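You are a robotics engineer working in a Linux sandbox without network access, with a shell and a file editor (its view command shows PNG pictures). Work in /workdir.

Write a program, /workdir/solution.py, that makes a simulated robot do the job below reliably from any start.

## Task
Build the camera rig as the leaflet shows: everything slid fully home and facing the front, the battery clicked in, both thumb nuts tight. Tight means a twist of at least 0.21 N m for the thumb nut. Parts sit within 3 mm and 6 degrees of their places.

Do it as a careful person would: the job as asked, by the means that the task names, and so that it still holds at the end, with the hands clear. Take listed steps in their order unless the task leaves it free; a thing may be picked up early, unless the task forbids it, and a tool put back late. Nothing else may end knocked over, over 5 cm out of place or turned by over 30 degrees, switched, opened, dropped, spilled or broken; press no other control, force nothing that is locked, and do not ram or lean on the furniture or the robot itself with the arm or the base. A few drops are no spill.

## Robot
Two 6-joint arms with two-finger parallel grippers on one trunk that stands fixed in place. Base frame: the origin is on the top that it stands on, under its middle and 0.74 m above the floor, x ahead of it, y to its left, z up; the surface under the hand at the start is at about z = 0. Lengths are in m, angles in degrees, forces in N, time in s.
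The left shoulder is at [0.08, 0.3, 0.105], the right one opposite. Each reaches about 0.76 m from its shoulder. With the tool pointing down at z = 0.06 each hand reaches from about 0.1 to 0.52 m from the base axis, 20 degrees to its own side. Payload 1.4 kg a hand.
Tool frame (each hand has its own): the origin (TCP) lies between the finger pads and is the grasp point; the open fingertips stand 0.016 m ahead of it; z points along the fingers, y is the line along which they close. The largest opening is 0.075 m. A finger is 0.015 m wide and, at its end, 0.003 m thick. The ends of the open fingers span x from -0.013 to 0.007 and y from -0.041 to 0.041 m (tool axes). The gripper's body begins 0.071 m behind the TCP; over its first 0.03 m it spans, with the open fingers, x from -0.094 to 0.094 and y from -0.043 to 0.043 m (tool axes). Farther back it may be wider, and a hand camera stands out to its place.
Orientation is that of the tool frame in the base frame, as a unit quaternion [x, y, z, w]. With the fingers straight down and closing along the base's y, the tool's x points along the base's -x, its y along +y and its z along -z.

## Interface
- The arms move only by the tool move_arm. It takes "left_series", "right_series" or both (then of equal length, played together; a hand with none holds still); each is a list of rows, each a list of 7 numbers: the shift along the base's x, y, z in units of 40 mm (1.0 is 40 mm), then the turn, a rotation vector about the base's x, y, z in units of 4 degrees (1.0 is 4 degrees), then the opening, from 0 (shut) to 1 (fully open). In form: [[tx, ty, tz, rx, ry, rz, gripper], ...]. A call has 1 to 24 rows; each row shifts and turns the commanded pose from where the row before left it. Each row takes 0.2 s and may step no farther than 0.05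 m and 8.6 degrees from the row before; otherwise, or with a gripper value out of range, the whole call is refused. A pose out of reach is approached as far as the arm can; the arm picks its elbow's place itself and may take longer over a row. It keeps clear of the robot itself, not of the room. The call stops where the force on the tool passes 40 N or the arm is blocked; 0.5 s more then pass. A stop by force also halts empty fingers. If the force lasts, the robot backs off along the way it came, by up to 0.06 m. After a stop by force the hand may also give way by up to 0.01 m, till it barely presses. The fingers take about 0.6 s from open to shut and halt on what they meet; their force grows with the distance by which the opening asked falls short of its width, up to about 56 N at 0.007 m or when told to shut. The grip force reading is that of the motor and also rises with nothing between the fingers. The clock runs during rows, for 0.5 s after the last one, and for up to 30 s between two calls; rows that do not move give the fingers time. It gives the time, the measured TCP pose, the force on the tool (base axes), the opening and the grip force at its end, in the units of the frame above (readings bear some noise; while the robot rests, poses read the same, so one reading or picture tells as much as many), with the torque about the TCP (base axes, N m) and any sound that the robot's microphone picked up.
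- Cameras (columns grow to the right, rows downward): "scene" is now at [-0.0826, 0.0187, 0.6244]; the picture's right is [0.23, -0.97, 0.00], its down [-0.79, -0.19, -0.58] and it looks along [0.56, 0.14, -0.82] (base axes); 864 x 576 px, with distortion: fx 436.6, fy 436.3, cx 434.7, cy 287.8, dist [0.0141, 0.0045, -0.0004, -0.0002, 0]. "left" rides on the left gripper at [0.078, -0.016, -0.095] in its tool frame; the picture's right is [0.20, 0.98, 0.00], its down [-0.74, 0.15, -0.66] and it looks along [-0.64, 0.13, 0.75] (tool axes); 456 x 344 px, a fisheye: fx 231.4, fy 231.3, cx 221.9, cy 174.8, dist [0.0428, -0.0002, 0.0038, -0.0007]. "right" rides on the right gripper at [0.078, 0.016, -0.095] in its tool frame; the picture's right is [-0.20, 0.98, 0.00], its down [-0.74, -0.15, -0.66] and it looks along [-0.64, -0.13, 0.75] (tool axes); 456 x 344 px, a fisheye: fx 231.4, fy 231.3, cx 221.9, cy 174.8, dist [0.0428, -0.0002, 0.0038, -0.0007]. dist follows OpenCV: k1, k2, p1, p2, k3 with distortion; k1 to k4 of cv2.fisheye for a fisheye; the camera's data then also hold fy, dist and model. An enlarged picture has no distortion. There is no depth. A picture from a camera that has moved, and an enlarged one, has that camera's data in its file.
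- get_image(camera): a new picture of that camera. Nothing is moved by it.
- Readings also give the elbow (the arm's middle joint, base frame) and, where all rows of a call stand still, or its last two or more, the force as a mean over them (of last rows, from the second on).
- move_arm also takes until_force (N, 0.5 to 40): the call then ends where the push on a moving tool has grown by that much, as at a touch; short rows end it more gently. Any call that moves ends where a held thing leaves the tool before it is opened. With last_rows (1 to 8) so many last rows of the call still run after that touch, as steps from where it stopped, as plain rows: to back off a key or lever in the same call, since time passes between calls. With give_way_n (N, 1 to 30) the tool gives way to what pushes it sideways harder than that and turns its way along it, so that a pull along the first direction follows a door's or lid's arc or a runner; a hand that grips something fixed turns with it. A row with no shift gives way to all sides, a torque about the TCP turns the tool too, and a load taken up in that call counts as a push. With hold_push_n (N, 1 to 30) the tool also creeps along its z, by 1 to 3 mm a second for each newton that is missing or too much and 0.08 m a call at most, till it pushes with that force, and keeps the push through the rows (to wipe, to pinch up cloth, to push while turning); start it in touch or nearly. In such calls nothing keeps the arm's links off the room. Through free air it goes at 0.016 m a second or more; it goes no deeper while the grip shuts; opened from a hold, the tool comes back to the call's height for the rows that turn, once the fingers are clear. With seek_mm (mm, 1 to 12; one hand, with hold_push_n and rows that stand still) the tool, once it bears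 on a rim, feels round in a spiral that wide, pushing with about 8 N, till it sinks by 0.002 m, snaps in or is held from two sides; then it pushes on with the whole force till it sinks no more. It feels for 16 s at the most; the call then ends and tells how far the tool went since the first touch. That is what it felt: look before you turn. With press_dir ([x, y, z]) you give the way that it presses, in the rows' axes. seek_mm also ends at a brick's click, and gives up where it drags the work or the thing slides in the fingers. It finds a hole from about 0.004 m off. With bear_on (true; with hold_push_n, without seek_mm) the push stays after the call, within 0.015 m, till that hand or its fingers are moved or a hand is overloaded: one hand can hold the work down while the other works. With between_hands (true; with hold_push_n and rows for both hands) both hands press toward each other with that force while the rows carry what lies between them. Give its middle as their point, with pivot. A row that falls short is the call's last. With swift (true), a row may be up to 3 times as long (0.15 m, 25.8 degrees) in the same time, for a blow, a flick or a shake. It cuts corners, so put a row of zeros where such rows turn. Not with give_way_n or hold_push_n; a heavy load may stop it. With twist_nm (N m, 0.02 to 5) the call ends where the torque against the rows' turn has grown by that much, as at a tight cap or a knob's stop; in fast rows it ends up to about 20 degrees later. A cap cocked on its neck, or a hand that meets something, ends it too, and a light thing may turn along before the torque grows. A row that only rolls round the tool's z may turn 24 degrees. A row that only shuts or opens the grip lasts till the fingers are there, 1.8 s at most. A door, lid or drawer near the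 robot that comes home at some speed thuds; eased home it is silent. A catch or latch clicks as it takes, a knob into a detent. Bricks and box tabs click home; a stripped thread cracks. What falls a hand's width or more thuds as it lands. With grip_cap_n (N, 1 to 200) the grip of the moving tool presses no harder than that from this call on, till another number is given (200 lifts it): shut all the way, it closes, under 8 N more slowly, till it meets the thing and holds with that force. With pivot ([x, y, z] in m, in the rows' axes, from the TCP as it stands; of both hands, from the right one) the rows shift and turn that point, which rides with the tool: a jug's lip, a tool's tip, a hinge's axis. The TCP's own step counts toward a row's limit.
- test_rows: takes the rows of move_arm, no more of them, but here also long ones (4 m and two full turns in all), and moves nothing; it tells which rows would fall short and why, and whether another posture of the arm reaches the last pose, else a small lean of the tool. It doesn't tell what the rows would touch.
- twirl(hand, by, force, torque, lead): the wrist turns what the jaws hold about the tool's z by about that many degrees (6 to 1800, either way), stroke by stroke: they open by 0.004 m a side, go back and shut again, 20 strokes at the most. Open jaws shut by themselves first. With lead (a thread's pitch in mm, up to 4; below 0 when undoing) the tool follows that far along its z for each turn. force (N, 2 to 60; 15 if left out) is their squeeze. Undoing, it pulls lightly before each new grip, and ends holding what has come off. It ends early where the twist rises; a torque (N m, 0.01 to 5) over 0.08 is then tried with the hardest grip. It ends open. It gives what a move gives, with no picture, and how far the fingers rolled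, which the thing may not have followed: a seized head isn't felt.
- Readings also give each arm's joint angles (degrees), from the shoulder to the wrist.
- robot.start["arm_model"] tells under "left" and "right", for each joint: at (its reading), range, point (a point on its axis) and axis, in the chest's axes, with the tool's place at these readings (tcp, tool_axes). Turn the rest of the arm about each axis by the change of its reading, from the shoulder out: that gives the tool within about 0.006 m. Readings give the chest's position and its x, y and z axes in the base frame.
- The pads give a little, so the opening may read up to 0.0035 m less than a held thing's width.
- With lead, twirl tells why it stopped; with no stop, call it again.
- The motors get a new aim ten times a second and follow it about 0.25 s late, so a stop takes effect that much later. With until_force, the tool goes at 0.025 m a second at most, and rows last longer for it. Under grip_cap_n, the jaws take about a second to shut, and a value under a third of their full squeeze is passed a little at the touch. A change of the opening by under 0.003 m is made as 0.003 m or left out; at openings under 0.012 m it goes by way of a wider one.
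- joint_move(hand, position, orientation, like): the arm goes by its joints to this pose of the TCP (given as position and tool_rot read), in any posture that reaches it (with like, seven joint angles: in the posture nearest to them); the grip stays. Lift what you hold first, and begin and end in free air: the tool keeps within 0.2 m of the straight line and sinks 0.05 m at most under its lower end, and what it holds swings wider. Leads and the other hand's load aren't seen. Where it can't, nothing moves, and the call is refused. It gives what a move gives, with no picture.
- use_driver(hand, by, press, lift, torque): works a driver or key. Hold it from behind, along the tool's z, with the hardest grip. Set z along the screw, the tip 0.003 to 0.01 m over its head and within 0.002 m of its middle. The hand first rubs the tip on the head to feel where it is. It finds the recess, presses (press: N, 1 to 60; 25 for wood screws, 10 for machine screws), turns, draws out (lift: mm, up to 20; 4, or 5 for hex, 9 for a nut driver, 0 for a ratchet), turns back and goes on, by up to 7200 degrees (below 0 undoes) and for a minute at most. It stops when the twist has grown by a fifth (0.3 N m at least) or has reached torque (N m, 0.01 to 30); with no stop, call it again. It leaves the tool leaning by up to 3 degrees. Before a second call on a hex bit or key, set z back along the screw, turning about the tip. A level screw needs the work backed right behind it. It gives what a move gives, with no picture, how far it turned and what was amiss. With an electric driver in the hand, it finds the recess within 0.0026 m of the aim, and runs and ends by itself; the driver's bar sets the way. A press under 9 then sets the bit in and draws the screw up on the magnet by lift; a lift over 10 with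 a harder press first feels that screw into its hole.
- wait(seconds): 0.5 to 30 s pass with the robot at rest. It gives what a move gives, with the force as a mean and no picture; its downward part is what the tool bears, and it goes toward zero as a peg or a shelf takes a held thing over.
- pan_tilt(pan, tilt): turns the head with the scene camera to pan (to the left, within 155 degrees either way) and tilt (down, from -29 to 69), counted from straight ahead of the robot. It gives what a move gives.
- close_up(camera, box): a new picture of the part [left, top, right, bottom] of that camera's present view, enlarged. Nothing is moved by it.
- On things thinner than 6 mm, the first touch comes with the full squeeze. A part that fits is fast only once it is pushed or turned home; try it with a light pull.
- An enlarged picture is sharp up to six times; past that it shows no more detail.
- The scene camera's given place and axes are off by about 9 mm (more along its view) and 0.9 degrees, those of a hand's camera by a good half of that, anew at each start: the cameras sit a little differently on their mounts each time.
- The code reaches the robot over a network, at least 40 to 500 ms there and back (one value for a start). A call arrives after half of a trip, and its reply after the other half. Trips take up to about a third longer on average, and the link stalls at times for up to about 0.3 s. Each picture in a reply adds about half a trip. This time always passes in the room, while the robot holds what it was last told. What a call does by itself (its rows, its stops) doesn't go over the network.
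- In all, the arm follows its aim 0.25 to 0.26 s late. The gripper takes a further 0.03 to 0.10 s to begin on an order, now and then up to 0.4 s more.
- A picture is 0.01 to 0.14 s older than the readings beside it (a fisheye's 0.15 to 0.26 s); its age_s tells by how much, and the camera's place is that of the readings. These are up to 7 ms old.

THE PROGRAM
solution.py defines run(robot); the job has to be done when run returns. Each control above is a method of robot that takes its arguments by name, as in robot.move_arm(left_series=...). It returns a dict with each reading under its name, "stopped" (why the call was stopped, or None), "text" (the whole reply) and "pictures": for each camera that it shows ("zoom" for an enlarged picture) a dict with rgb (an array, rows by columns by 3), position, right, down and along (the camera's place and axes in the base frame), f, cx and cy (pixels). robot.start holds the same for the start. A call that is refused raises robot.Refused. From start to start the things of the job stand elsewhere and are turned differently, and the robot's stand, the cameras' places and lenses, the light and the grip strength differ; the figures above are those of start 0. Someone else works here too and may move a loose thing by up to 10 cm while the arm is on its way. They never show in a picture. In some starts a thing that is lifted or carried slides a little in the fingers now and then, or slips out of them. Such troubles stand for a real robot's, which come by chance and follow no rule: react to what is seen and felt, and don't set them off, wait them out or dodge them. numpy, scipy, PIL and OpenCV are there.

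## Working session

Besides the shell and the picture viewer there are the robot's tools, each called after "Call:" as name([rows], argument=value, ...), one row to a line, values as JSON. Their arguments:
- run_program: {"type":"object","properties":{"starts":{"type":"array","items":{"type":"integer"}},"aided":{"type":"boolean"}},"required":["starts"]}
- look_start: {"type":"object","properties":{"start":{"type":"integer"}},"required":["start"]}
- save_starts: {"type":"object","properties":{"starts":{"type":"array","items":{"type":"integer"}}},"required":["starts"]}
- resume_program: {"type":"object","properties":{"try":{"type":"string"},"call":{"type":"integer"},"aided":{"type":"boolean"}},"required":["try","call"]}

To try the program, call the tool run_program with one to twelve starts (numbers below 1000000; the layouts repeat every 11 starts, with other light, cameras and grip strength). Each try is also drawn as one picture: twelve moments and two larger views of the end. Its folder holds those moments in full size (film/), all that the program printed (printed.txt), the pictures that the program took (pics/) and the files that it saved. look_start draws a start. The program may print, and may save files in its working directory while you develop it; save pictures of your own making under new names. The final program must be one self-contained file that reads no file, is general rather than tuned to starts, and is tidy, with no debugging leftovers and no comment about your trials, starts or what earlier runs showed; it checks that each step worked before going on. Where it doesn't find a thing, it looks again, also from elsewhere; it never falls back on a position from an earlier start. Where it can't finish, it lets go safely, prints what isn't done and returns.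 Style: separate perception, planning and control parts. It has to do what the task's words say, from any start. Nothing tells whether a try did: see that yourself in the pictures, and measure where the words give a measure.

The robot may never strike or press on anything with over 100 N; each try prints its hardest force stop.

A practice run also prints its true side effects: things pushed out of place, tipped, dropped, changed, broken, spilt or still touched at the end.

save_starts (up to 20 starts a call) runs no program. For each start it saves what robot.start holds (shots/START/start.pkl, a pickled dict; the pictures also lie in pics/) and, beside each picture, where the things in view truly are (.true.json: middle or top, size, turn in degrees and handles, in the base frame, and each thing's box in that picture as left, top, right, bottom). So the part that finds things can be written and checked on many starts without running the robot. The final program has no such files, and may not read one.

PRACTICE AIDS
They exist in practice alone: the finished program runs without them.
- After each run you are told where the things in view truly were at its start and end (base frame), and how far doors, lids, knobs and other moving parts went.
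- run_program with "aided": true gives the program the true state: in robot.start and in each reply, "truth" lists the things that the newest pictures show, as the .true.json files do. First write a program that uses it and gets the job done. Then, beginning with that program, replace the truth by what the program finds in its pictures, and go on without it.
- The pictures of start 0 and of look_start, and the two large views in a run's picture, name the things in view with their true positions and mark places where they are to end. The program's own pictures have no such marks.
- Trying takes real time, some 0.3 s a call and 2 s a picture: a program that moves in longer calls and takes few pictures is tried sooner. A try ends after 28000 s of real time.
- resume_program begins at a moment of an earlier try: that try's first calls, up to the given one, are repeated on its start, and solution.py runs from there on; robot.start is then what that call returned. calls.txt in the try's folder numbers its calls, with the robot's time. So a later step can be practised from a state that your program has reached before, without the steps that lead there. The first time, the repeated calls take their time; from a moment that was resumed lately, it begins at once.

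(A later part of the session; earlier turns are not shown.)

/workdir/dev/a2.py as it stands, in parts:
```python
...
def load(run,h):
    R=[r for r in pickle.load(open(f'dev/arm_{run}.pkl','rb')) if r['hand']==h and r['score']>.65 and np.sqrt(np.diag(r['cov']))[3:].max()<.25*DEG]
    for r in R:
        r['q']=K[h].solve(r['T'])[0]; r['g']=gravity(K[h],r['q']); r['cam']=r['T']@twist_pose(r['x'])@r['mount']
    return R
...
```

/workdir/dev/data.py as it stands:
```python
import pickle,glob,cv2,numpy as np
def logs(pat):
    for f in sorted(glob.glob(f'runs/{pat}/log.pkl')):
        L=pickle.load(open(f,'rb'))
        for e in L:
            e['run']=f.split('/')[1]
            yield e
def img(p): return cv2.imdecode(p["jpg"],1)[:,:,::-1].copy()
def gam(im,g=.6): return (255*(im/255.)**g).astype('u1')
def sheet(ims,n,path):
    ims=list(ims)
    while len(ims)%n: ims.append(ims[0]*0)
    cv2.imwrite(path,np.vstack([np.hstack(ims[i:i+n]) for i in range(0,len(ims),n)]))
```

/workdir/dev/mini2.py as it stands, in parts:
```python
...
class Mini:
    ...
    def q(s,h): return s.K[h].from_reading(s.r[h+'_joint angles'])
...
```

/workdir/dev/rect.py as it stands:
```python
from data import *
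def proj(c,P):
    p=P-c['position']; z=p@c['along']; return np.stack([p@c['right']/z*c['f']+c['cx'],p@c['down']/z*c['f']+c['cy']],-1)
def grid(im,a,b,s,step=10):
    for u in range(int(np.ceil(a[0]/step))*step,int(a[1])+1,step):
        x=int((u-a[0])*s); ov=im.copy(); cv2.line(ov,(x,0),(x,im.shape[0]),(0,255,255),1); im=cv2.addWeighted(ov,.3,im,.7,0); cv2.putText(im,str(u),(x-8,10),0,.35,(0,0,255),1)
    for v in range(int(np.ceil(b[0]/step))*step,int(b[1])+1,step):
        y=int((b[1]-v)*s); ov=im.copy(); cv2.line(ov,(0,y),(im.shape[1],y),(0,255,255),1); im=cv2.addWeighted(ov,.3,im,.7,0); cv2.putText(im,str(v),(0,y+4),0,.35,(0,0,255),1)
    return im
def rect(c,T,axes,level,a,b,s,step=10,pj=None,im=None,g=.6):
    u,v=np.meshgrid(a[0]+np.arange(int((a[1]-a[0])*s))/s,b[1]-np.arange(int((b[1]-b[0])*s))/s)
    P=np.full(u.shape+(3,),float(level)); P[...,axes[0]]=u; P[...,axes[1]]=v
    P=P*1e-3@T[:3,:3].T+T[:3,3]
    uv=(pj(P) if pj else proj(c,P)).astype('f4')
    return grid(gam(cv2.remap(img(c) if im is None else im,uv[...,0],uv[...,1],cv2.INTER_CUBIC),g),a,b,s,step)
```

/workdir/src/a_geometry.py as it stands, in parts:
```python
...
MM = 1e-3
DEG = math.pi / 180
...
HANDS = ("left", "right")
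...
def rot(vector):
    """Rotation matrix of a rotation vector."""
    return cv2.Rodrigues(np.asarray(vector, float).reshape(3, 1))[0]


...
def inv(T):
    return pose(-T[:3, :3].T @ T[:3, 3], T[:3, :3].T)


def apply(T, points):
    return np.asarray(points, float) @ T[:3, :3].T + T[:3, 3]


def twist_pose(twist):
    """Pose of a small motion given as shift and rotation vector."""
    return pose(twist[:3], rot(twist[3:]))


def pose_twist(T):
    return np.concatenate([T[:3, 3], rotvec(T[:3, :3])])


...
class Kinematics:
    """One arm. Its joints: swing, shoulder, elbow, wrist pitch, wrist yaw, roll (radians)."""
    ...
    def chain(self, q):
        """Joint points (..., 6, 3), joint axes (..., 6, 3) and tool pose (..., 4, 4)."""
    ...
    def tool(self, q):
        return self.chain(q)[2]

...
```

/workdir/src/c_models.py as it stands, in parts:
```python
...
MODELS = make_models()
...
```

View /workdir/start0/pics/000_scene.png

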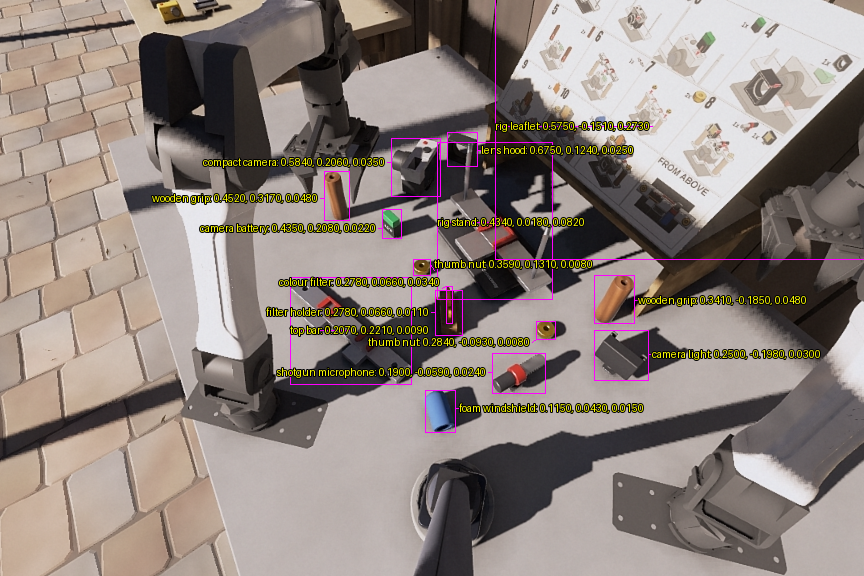

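```bash
cd /workdir; ls -la out; python3 - <<'E'
import json,math
L=json.load(open('dev/layouts.json'))
for k,l in L.items():
    print(k,' '.join(f"{t['name'].split()[-1][:4]}({t['centre'][0]*1e3:.0f},{t['centre'][1]*1e3:.0f},{t['yaw']:.0f}{'L' if t['tilt'] else ''})" for t in l))
E
```

```text
total 12728
drwxr-xr-x 2 agent agent    4096 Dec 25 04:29 .
drwxr-xr-x 9 agent agent    4096 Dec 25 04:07 ..
-rw-r--r-- 1 agent agent  665082 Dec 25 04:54 a.png
-rw-r--r-- 1 agent agent 1587824 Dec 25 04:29 b.png
-rw-r--r-- 1 agent agent 3229037 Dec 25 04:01 leaf.png
-rw-r--r-- 1 agent agent 1904410 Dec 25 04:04 ov.png
-rw-r--r-- 1 agent agent 5630416 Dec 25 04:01 table.png
0 stan(434,18,-137) came(584,206,171) hood(675,124,-105) grip(452,317,-145) grip(341,-185,-126) bar(207,221,-118) ligh(250,-198,55) filt(278,66,-164) micr(190,-59,45) wind(115,43,119) batt(435,208,-126) nut(359,131,-115) nut(284,-93,44) hold(278,66,-164) leaf(575,-151,-135)
1 stan(434,107,-89) came(443,304,-90) hood(281,376,-179) grip(364,281,25) grip(341,-148,138) bar(178,175,81) ligh(272,57,13) filt(482,-116,-58) micr(647,-177,125) wind(257,-210,-166) batt(283,260,-106L) nut(309,121,74) nut(281,-37,-3) hold(482,-116,-58) leaf(664,100,-90)
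2 stan(484,168,-136) came(674,258,-133) hood(695,393,-16) grip(749,328,103) grip(354,-66,129) bar(357,458,8) ligh(322,-178,55) filt(336,25,-167) micr(260,101,151) wind(205,-97,-175) batt(581,338,73L) nut(465,344,-112) nut(384,261,-61) hold(336,24,-167) leaf(646,-10,-135)
3 stan(455,49,-136) came(610,232,-101) hood(729,278,-5) grip(819,283,62) grip(272,-206,15) bar(356,287,74) ligh(177,-149,114) filt(231,-30,-109) micr(232,108,37) wind(135,-9,165) batt(483,233,-111) nut(429,180,-147) nut(296,44,104) hold(231,-30,-109) leaf(611,-116,-135)
4 stan(432,200,-134) came(617,340,-119) hood(425,496,114) grip(736,306,-111) grip(176,167,128) bar(240,410,-180) ligh(239,-104,117) filt(255,81,-149) micr(379,-191,-177) wind(198,1,136) batt(491,397,104L) nut(363,296,-140) nut(277,192,-134) leaf(611,26,-135) hold(255,81,-149)
5 stan(425,300,-90) came(453,545,-3) hood(278,607,-20) grip(181,180,27) bar(202,373,-82) ligh(465,39,14) filt(382,75,-85) micr(317,48,13) wind(483,-107,158) batt(356,533,6L) nut(411,463,-126) nut(292,268,46) hold(382,75,-85) leaf(660,300,-90) grip(416,763,52)
6 stan(407,159,-135) came(553,317,-166) hood(528,456,108) grip(693,392,50) grip(160,-58,81) bar(268,426,-127) ligh(90,-102,-56) filt(243,19,-123) micr(264,-97,-170) wind(105,153,-17) batt(422,411,123L) nut(343,273,-114) nut(245,145,-112) hold(243,19,-123) leaf(575,-10,-135)
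7 stan(537,110,-142) came(647,291,-131) hood(745,374,4) grip(626,391,-84) grip(371,-278,128) bar(341,271,31) ligh(129,-133,24) filt(369,-58,-116) micr(271,-132,-129) wind(210,102,-19) batt(558,358,-6L) nut(459,246,-62) nut(389,138,114) hold(369,-58,-116) leaf(681,-45,-135)
8 stan(446,-181,-40) came(280,-8,-20) hood(126,71,-43) grip(107,-121,58) grip(609,-248,-140) bar(233,-294,-51) ligh(717,-523,125) filt(602,-354,-58) micr(642,-460,-108) wind(359,-436,124) batt(229,-110,-20L) nut(324,-251,-9) nut(423,-349,-30) leaf(611,-29,-45) hold(602,-354,-58)
9 stan(397,92,-133) came(572,258,-150) hood(717,306,-55) grip(711,232,6) grip(217,-159,76) bar(298,388,-136) ligh(116,-125,-169) filt(216,-34,-131) micr(21,-186,134) wind(208,216,-60) batt(351,227,-129) nut(389,302,-10) nut(246,135,-4) hold(216,-34,-131) leaf(575,-80,-135)
10 stan(434,51,-135) came(622,208,98) hood(594,375,-90) grip(669,323,-17) grip(130,-126,172) bar(288,246,-123) ligh(352,-315,88) filt(284,-68,-125) micr(290,-175,-71) wind(151,74,152) batt(520,337,-171L) nut(420,217,100) nut(275,84,-160) hold(284,-68,-125) leaf(611,-116,-135)
```

View /workdir/out/leaf.png

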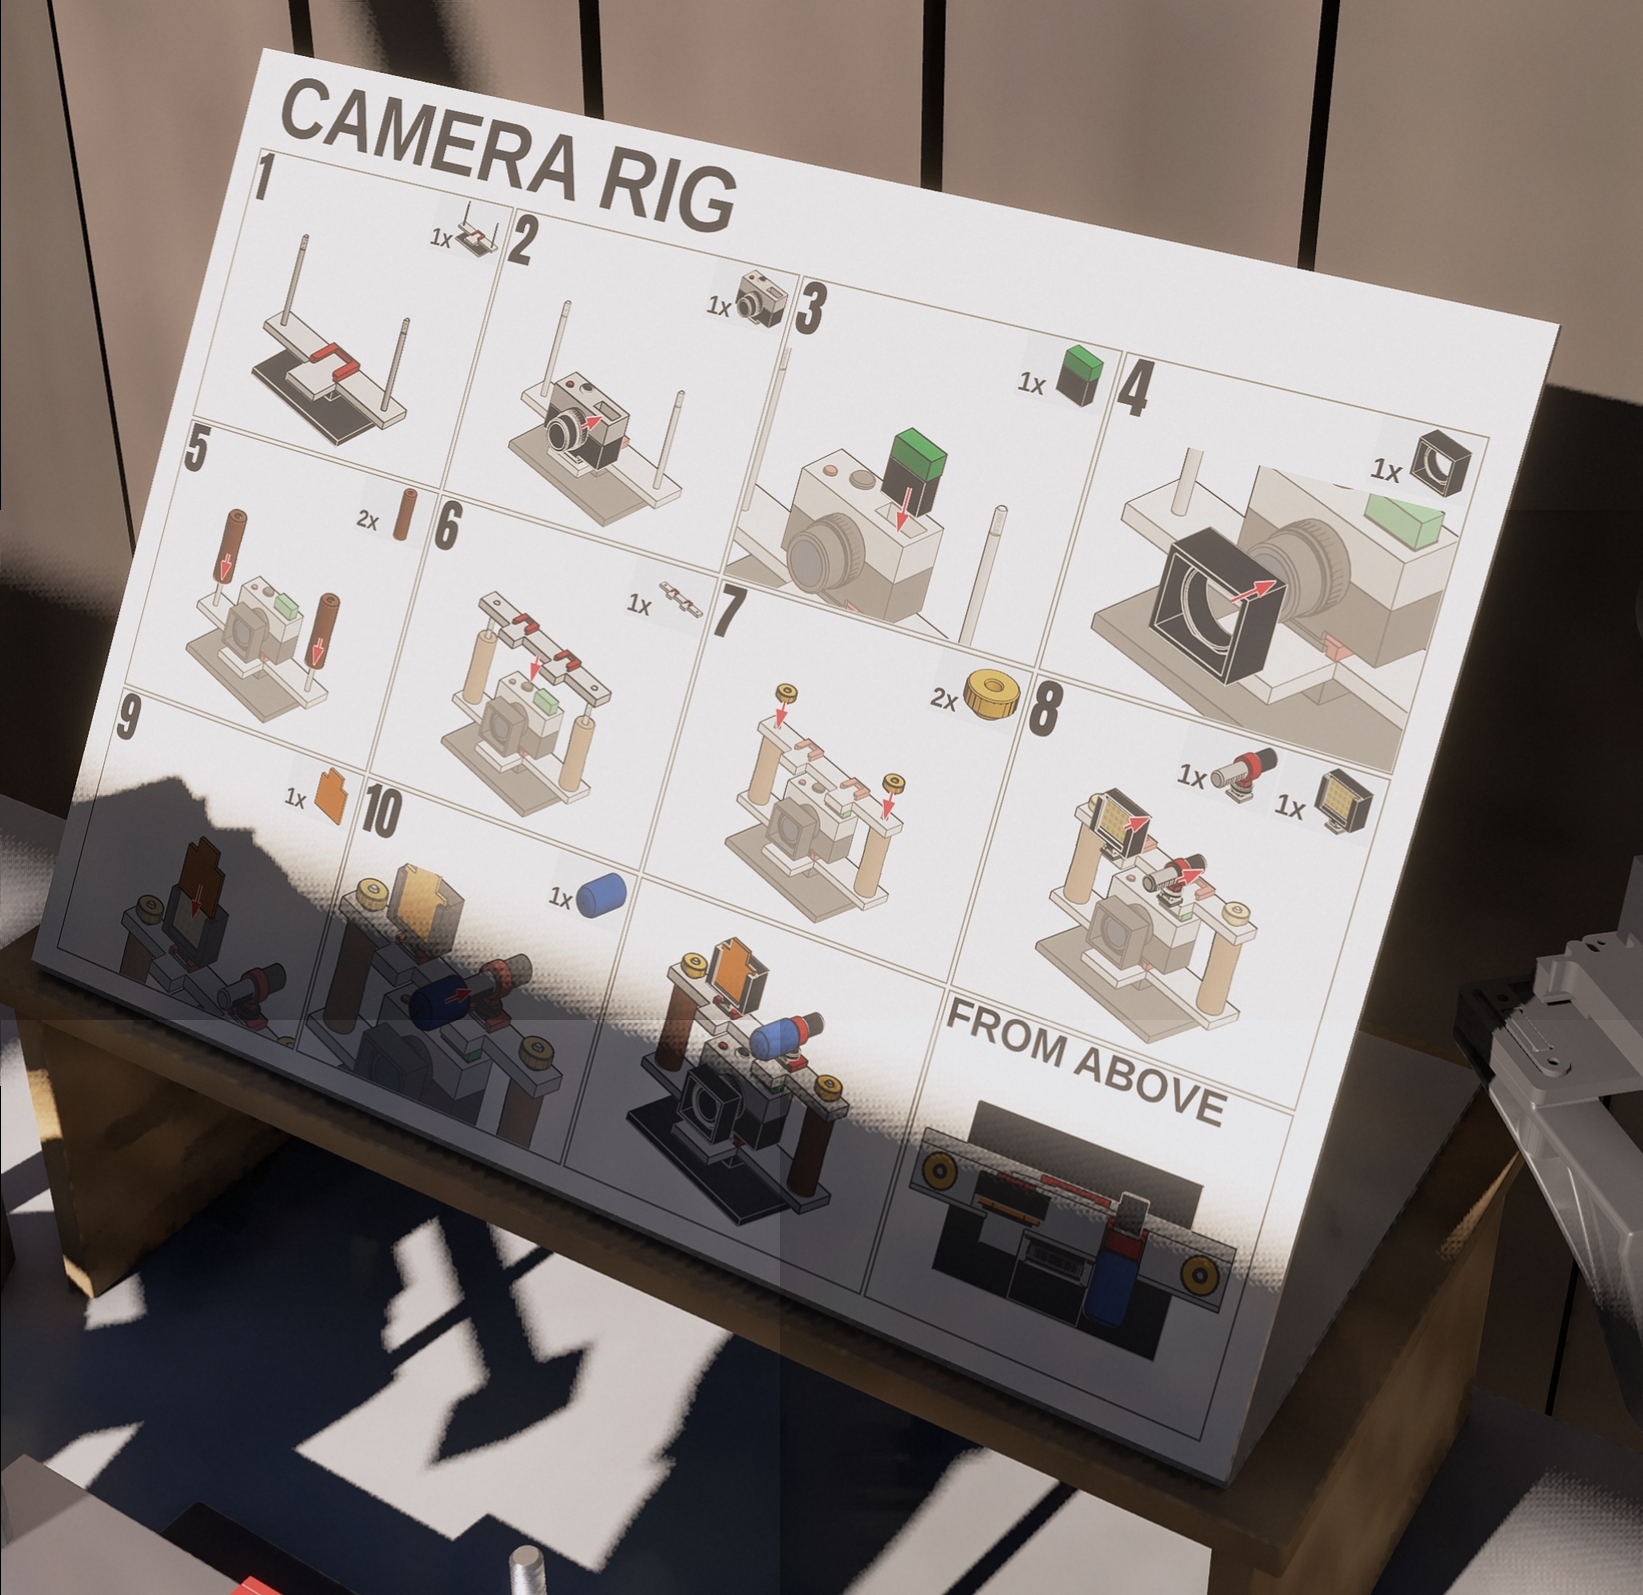

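```bash
cd /workdir; python3 - <<'E'
exec(open('dev/env.py').read())
S=pickle.load(open('shots/1/start.pkl','rb'))
for h in HANDS:
    k=Kinematics(h,S['arm_model'][h]); print(h,k.base,k.low/DEG,k.high/DEG)
print({k:(v if not hasattr(v,'shape') else v.shape) for k,v in S['pictures']['left'].items()})
print(S['text'][:1500])
E
cat dev/a8.py; cat runs/010_start12/calls.txt | head -8
```

```text
__name__='x'; exec(open('dev/a2.py').read())
MT=pickle.load(open('dev/mounts.pkl','rb')); i=0
for run in ('008_start12','008_start14','008_start15','008_start17'):
  for h in HANDS:
    L=list(logs(run)); S0=L[0]; m0=inv(toolof(S0['read'],h))@mkview(S0['pic'][h],h).given
    e=[e for e in L if e['tag'][:2]==('ownz',h)][0]; v=mkview(e['pic']['zoom'],h)
    f=Fit([v],FINGERS,[0,1],lambda x:([shift(z=5)@m0@twist_pose(x)],[shift(0,s*.0375,5) for s in SIDES]),np.diag([.005,.005,.007,.004,.004,.004])**2).run(searches=3); mount=m0@twist_pose(f.x)
    R=load(run,h); k=K[h]; Q=np.array([r['q'] for r in R]); G=np.array([r['g'] for r in R])
    def true(x,Q,G):
        return pose(k.base)@twist_pose(x[6:12])@pose(-k.base)@k.tool(Q+x[12:18]+G*x[18:24])
    def res(x): return np.array([pose_twist(inv(t)@r['cam']@inv(mount@twist_pose(x[:6]))) for t,r in zip(true(x,Q,G),R)])
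    pr=np.r_[[.0007]*3,[.005]*3,[.01]*3,[.01]*3,[.03]*6,[.001]*3,[.01]*3]
    s=least_squares(lambda x:np.r_[(res(x)/([.001]*3+[.004]*3)).ravel(),x/pr],np.zeros(24),loss='soft_l1',x_scale=pr); x=s.x; e=res(x)
    T0=toolof(S0['read'],h); q0=k.solve(T0)[0]; E0=true(x,q0,gravity(k,q0))
    print(run[4:],h[0],len(R),'rms',1.25*np.abs(e).mean(0)/([MM]*3+[DEG]*3),'mount',f.x[:3]*1e3,x[3:6]/DEG,'\n   base',x[6:9]*1e3,x[9:12]/DEG,'off',x[12:18]/DEG,'flex',x[18:]/DEG,'start err',(E0[:3,3]-T0[:3,3])*1e3)
1 5.6 s move_arm
2 7.8 s move_arm
3 8.0 s close_up
4 9.2 s move_arm
5 9.3 s close_up
6 10.5 s move_arm
7 10.6 s close_up
8 11.8 s move_armTraceback (most recent call last):
  File "<stdin>", line 1, in <module>
  File "<string>", line 4, in <module>
ModuleNotFoundError: No module named 'rect'
```

```bash
cd /workdir; cat > dev/q.py <<'E'
exec(open('dev/env.py').read())
S=pickle.load(open('shots/1/start.pkl','rb'))
for h in HANDS:
    k=Kinematics(h,S['arm_model'][h]); print(h,k.base,k.low/DEG,k.high/DEG)
print({k:(v if not hasattr(v,'shape') else v.shape) for k,v in S['pictures']['left'].items()})
L=list(logs('010_start12')); print({k:v for k,v in L[3]['pic']['zoom'].items() if k!='jpg'})
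print(L[3]['read'])
E
python3 dev/q.py; cat dev/rect.py | head -20; sed -n 1,40p dev/cal1.py
```

```text
left [0.06 0.3  0.  ] [-173.  -88.    2.  -88.  -88. -118.] [148. 118. 175.  88.  88. 118.]
right [ 0.06 -0.3   0.  ] [-148.  -88.    2.  -88.  -88. -118.] [173. 118. 175.  88.  88. 118.]
{'position': (3,), 'right': (3,), 'down': (3,), 'along': (3,), 'f': 231.4, 'cx': 221.9, 'cy': 174.8, 'fy': 231.3, 'dist': (4,), 'model': 'fisheye', 'age_s': 0.22, 'rgb': (344, 456, 3)}
{'position': array([0.31, 0.14, 0.16]), 'right': array([ 0.12,  0.99, -0.11]), 'down': array([0.36, 0.06, 0.93]), 'along': array([ 0.92, -0.15, -0.35]), 'f': 383.5, 'cx': 232.3, 'cy': 329.2, 'age_s': 0.239}
{'stopped': None, 'clock': 10.5, 'left_position': [0.4207, 0.1162, 0.1148], 'left_tool_rot': [0.144, 0.958, -0.041, 0.245], 'left_contact_force': [-0.5, 1.1, 0.8], 'left_ft_torque': [0.01, 0.03, -0.03], 'left_gripper_width': 0.075, 'left_grasp_force': 0.1, 'left_joint angles': [27.9, 12.5, 0.0, 94.9, 44.2, 94.8, 9.6], 'left_elbow': [0.1279, 0.2641, 0.3631], 'right_position': [0.3972, -0.2954, 0.1247], 'right_tool_rot': [0.001, 1.0, 0.004, -0.007], 'right_contact_force': [-0.3, 0.2, 0.3], 'right_ft_torque': [-0.01, -0.01, -0.03], 'right_gripper_width': 0.075, 'right_grasp_force': 0.1, 'right_joint angles': [0.5, 25.4, 0.0, 73.6, 81.8, 89.6, 0.6], 'right_elbow': [0.1931, -0.2989, 0.344], "left joints allow a turn about the tool's z of": [130.0, -110.0], 'chest position': [-0.0001, -0.0, 0.1051], 'chest axes': [[1.0, 0.0, 0.0], [0.0, 1.0, 0.0], [0.0, 0.0, 1.0]], 'head pan, tilt': [3.9, 54.8]}
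from data import *
def proj(c,P):
    p=P-c['position']; z=p@c['along']; return np.stack([p@c['right']/z*c['f']+c['cx'],p@c['down']/z*c['f']+c['cy']],-1)
def grid(im,a,b,s,step=10):
    for u in range(int(np.ceil(a[0]/step))*step,int(a[1])+1,step):
        x=int((u-a[0])*s); ov=im.copy(); cv2.line(ov,(x,0),(x,im.shape[0]),(0,255,255),1); im=cv2.addWeighted(ov,.3,im,.7,0); cv2.putText(im,str(u),(x-8,10),0,.35,(0,0,255),1)
    for v in range(int(np.ceil(b[0]/step))*step,int(b[1])+1,step):
        y=int((b[1]-v)*s); ov=im.copy(); cv2.line(ov,(0,y),(im.shape[1],y),(0,255,255),1); im=cv2.addWeighted(ov,.3,im,.7,0); cv2.putText(im,str(v),(0,y+4),0,.35,(0,0,255),1)
    return im
def rect(c,T,axes,level,a,b,s,step=10,pj=None,im=None,g=.6):
    u,v=np.meshgrid(a[0]+np.arange(int((a[1]-a[0])*s))/s,b[1]-np.arange(int((b[1]-b[0])*s))/s)
    P=np.full(u.shape+(3,),float(level)); P[...,axes[0]]=u; P[...,axes[1]]=v
    P=P*1e-3@T[:3,:3].T+T[:3,3]
    uv=(pj(P) if pj else proj(c,P)).astype('f4')
    return grid(gam(cv2.remap(img(c) if im is None else im,uv[...,0],uv[...,1],cv2.INTER_CUBIC),g),a,b,s,step)
exec(open('dev/env.py').read())
M={k:BUILD[k](PAR[k]) for k in BUILD}
out={}
for run in sorted(glob.glob('runs/006*')):
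    run=run.split('/')[1]; E=[e for e in logs(run) if e['tag']!='wide']
    views=[mkview(e['pic']['zoom'],'scene') for e in E]
    names=['plate']; poses=[np.eye(4)]
    for e in E:
        t=e['tag']
        if t['name']=='plate' or t.get('tilt'): continue
        n,T=truepose(t); names.append(n); poses.append(T)
        if n=='filter': names.append('holder'); poses.append(shift(z=-.005)@T)
    models=[M[n] for n in names]
    t0=time.time()
    want=[i for i,n in enumerate(names) if n in('plate','grip','nut','hood','bar','windshield','stand','camera','light','microphone')]
    f=Fit(views,models,want,lambda x:([v.given@twist_pose(x) for v in views],poses),np.diag([.006,.006,.012,.012,.012,.012])**2).run(searches=3)
    x0=f.x
    print(run,f.x[:3]*1e3,f.x[3:]/DEG,{names[i]:round(f.support[i],2) for i in want},round(time.time()-t0,1))
    out[run]=x0
pickle.dump(out,open('dev/cal1.pkl','wb'))
```

```bash
cd /workdir; cat > src/e_belief.py <<'E'


# =====================================================================================
# Perception: one Kalman filter for the arms, the cameras and the things
# =====================================================================================

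def spread_of(shift_mm, turn_deg):
    """Standard deviations of a twist; either part is one number or three."""
    return np.concatenate([np.ones(3) * shift_mm * MM, np.ones(3) * turn_deg * DEG])


def adjoint(T):
    """Takes a twist from the axes of a pose to the axes that the pose is given in."""
    x, y, z = T[:3, 3]
    A = np.zeros((6, 6))
    A[:3, :3] = A[3:, 3:] = T[:3, :3]
    A[:3, 3:] = np.array([[0, -z, y], [z, 0, -x], [-y, x, 0]]) @ T[:3, :3]
    return A


class Belief:
    """The joint covariance of the errors of all frames."""

    def __init__(self):
        self.owners, self.covariance = [], np.zeros((0, 0))

    def add(self, owner, deviations):
        first = len(self.covariance)
        self.owners.append(owner)
        self.covariance = np.pad(self.covariance, (0, len(deviations)))
        slots = slice(first, len(self.covariance))
        self.covariance[slots, slots] = np.diag(deviations ** 2)
        return slots

    def transform(self, slots, rows):
        """Makes some unknowns stand for the given combinations of all unknowns."""
        self.covariance[slots] = rows @ self.covariance
        self.covariance[:, slots] = self.covariance @ rows.T

    def scale(self, slots, factor):
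        self.covariance[slots] *= factor
        self.covariance[:, slots] *= factor

    def update(self, frame, origin, seen, information, pull):
        """Takes in a measurement of a frame's pose against an origin, as a twist from the pose `seen`."""
        total = np.zeros(len(self.covariance))
        for _ in range(2):
            slopes = frame.slopes(origin)
            across = self.covariance @ slopes.T
            gain = across @ np.linalg.inv(np.eye(6) + information @ slopes @ across)
            present = pose_twist(inv(seen) @ frame.pose_in(origin))
            step = gain @ (pull + information @ (slopes @ total - present)) - total
            for owner in self.owners:
                owner.nudge(step[owner.slots])
            total += step
        self.covariance = self.covariance - gain @ information @ across.T
        self.covariance = (self.covariance + self.covariance.T) / 2


class Frame:
    """A pose that is fixed to a parent (None: the table) and is known up to a small twist."""

    def __init__(self, belief, parent, local, deviations):
        self.belief, self.parent, self.local = belief, parent, local
        self.slots = belief.add(self, deviations)

    def pose(self):
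        return self.local if self.parent is None else self.parent.pose() @ self.local

    def pose_in(self, origin):
        return self.pose() if origin is None else inv(origin.pose()) @ self.pose()

    def twists(self):
        """How the frame moves, in base axes, with each unknown of the belief."""
        twists = np.zeros((6, len(self.belief.covariance))) if self.parent is None else self.parent.twists()
        twists[:, self.slots] += adjoint(self.pose())
        return twists

    def slopes(self, origin):
        """How the frame moves against an origin, in its own axes, with each unknown."""
        return adjoint(inv(self.pose())) @ (self.twists() - (0 if origin is None else origin.twists()))

    def doubt(self, origin):
        slopes = self.slopes(origin)
        return slopes @ self.belief.covariance @ slopes.T

    def nudge(self, step):
        self.local = self.local @ twist_pose(step)

    def attach(self, parent):
        """Lets the frame move with another parent from now on."""
        self.belief.transform(self.slots, self.slopes(parent))
        self.parent, self.local = parent, self.pose_in(parent)

    def place(self, parent, local, deviations):
        """Forgets where the frame was."""
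        self.parent, self.local = parent, local
        self.belief.scale(self.slots, 0.0)
        self.loosen(deviations)

    def relabel(self, symmetry):
        """Describes the same thing by axes that are turned by one of its symmetries."""
        rows = np.zeros((6, len(self.belief.covariance)))
        rows[:, self.slots] = adjoint(inv(symmetry))
        self.belief.transform(self.slots, rows)
        self.local = self.local @ symmetry

    def loosen(self, deviations, axes=np.eye(4)):
        """Allows for an unseen motion, given about some axes within the frame."""
        root = adjoint(axes) * deviations
        self.belief.covariance[self.slots, self.slots] += root @ root.T

    def expect(self, origin, local, deviations, axes=np.eye(4)):
        """Takes in that the frame has about this pose against an origin."""
        root = adjoint(inv(axes)) / deviations[:, None]
        self.belief.update(self, origin, local, root.T @ root, np.zeros(6))


class Links:
    """The chain of an arm. Unknown are its footing, each joint's zero, and how each bends under its load."""

    MASSES = np.array([1.47, 0.98, 0.47, 0.4, 0.7])
    BACKLASH = 0.12 * DEG

    def __init__(self, belief, kinematics, q):
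        self.kinematics, self.q, self.play = kinematics, q, 0.0
        self.base = Frame(belief, None, pose(kinematics.base + 3 * MM * Z, rot(-0.9 * DEG * Y)),
                          spread_of(np.array([8, 2.5, 3]), np.array([0.3, 0.5, 0.15])))
        self.errors = DEG * np.array([0, 0.2, 0.6, 0, 0, 0, 0, 0.045, 0.02, 0.47, 1.2, 0])
        self.slots = belief.add(self, DEG * np.array([0.2, 0.5, 0.5, 2, 0.8, 2, 0, 0.02, 0.03, 0.2, 0.3, 0.4]))

    def read(self, q):
        self.play = np.clip(self.play + q[0] - self.q[0], -self.BACKLASH, self.BACKLASH)
        self.q = q

    def gravity(self, q):
        """The torque that the arm's own weight puts on each joint."""
        points, axes, T = self.kinematics.chain(q)
        hand = T[..., :3, 3] - 0.04 * T[..., :3, 0] - 0.1 * T[..., :3, 2]
        centres = np.concatenate([(points[..., 1:4, :] + points[..., 2:5, :]) / 2, points[..., 4:5, :], hand[..., None, :]], -2)
        carried = np.triu(np.ones((6, 6)))[:, 1:] * self.MASSES * 9.81
        moment = carried @ centres - carried.sum(1)[:, None] * points
        return moment[..., 0] * axes[..., 1] - moment[..., 1] * axes[..., 0]

    def bends(self, q):
        """True joint angles less the read ones."""
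        return self.errors[:6] + self.errors[6:] * self.gravity(q)

    def footing(self):
        return self.base.pose() @ pose(-self.kinematics.base)

    def true_angles(self):
        return self.q + self.bends(self.q) - self.play * np.eye(6)[0]

    def pose(self):
        return self.footing() @ self.kinematics.tool(self.true_angles())

    def twists(self):
        points, axes, _ = self.kinematics.chain(self.true_angles())
        joints = adjoint(self.footing()) @ np.hstack([np.cross(points, axes), axes]).T
        twists = self.base.twists()
        twists[:, self.slots] += np.hstack([joints, joints * self.gravity(self.q)])
        return twists

    def nudge(self, step):
        self.errors = self.errors + step


class Slack(Frame):
    """What the chain's model leaves out; it changes as the arm moves."""

    SIZE = spread_of(1.0, 0.3)

    def __init__(self, belief, links):
        super().__init__(belief, links, np.eye(4), self.SIZE)

    def fade(self, travel):
        keep = math.exp(-travel / 0.2 - min(travel / 0.05, 0.06))
        self.local = twist_pose(keep * pose_twist(self.local))
        self.belief.scale(self.slots, keep)
        self.loosen(self.SIZE * math.sqrt(1 - keep ** 2))


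class Body(Frame):
    """One of the things on the table."""

    def __init__(self, belief, kind, local, deviations):
        super().__init__(belief, None, local, deviations)
        self.kind, self.model = kind, MODELS[kind]
        self.fitted = False

    def centre(self):
        return apply(self.pose(), self.model.centre)

    def pieces(self):
        return [(self.model, self.pose())]
E
python3 - <<'E'
import sys; sys.path.insert(0,'dev')
__name__='x'; exec(open('dev/a2.py').read())
b=Belief(); q=np.array([.3,.4,1.5,.8,.3,.5]); l=Links(b,K['left'],q)
print(l.gravity(q),gravity(K['left'],q)); print(l.gravity(np.array([q,q])).shape)
E
```

```text
[ 0.    8.97  5.65  0.58 -0.13 -0.01] [ 0.    8.97  5.65  0.58 -0.13 -0.01]
(2, 6)
```

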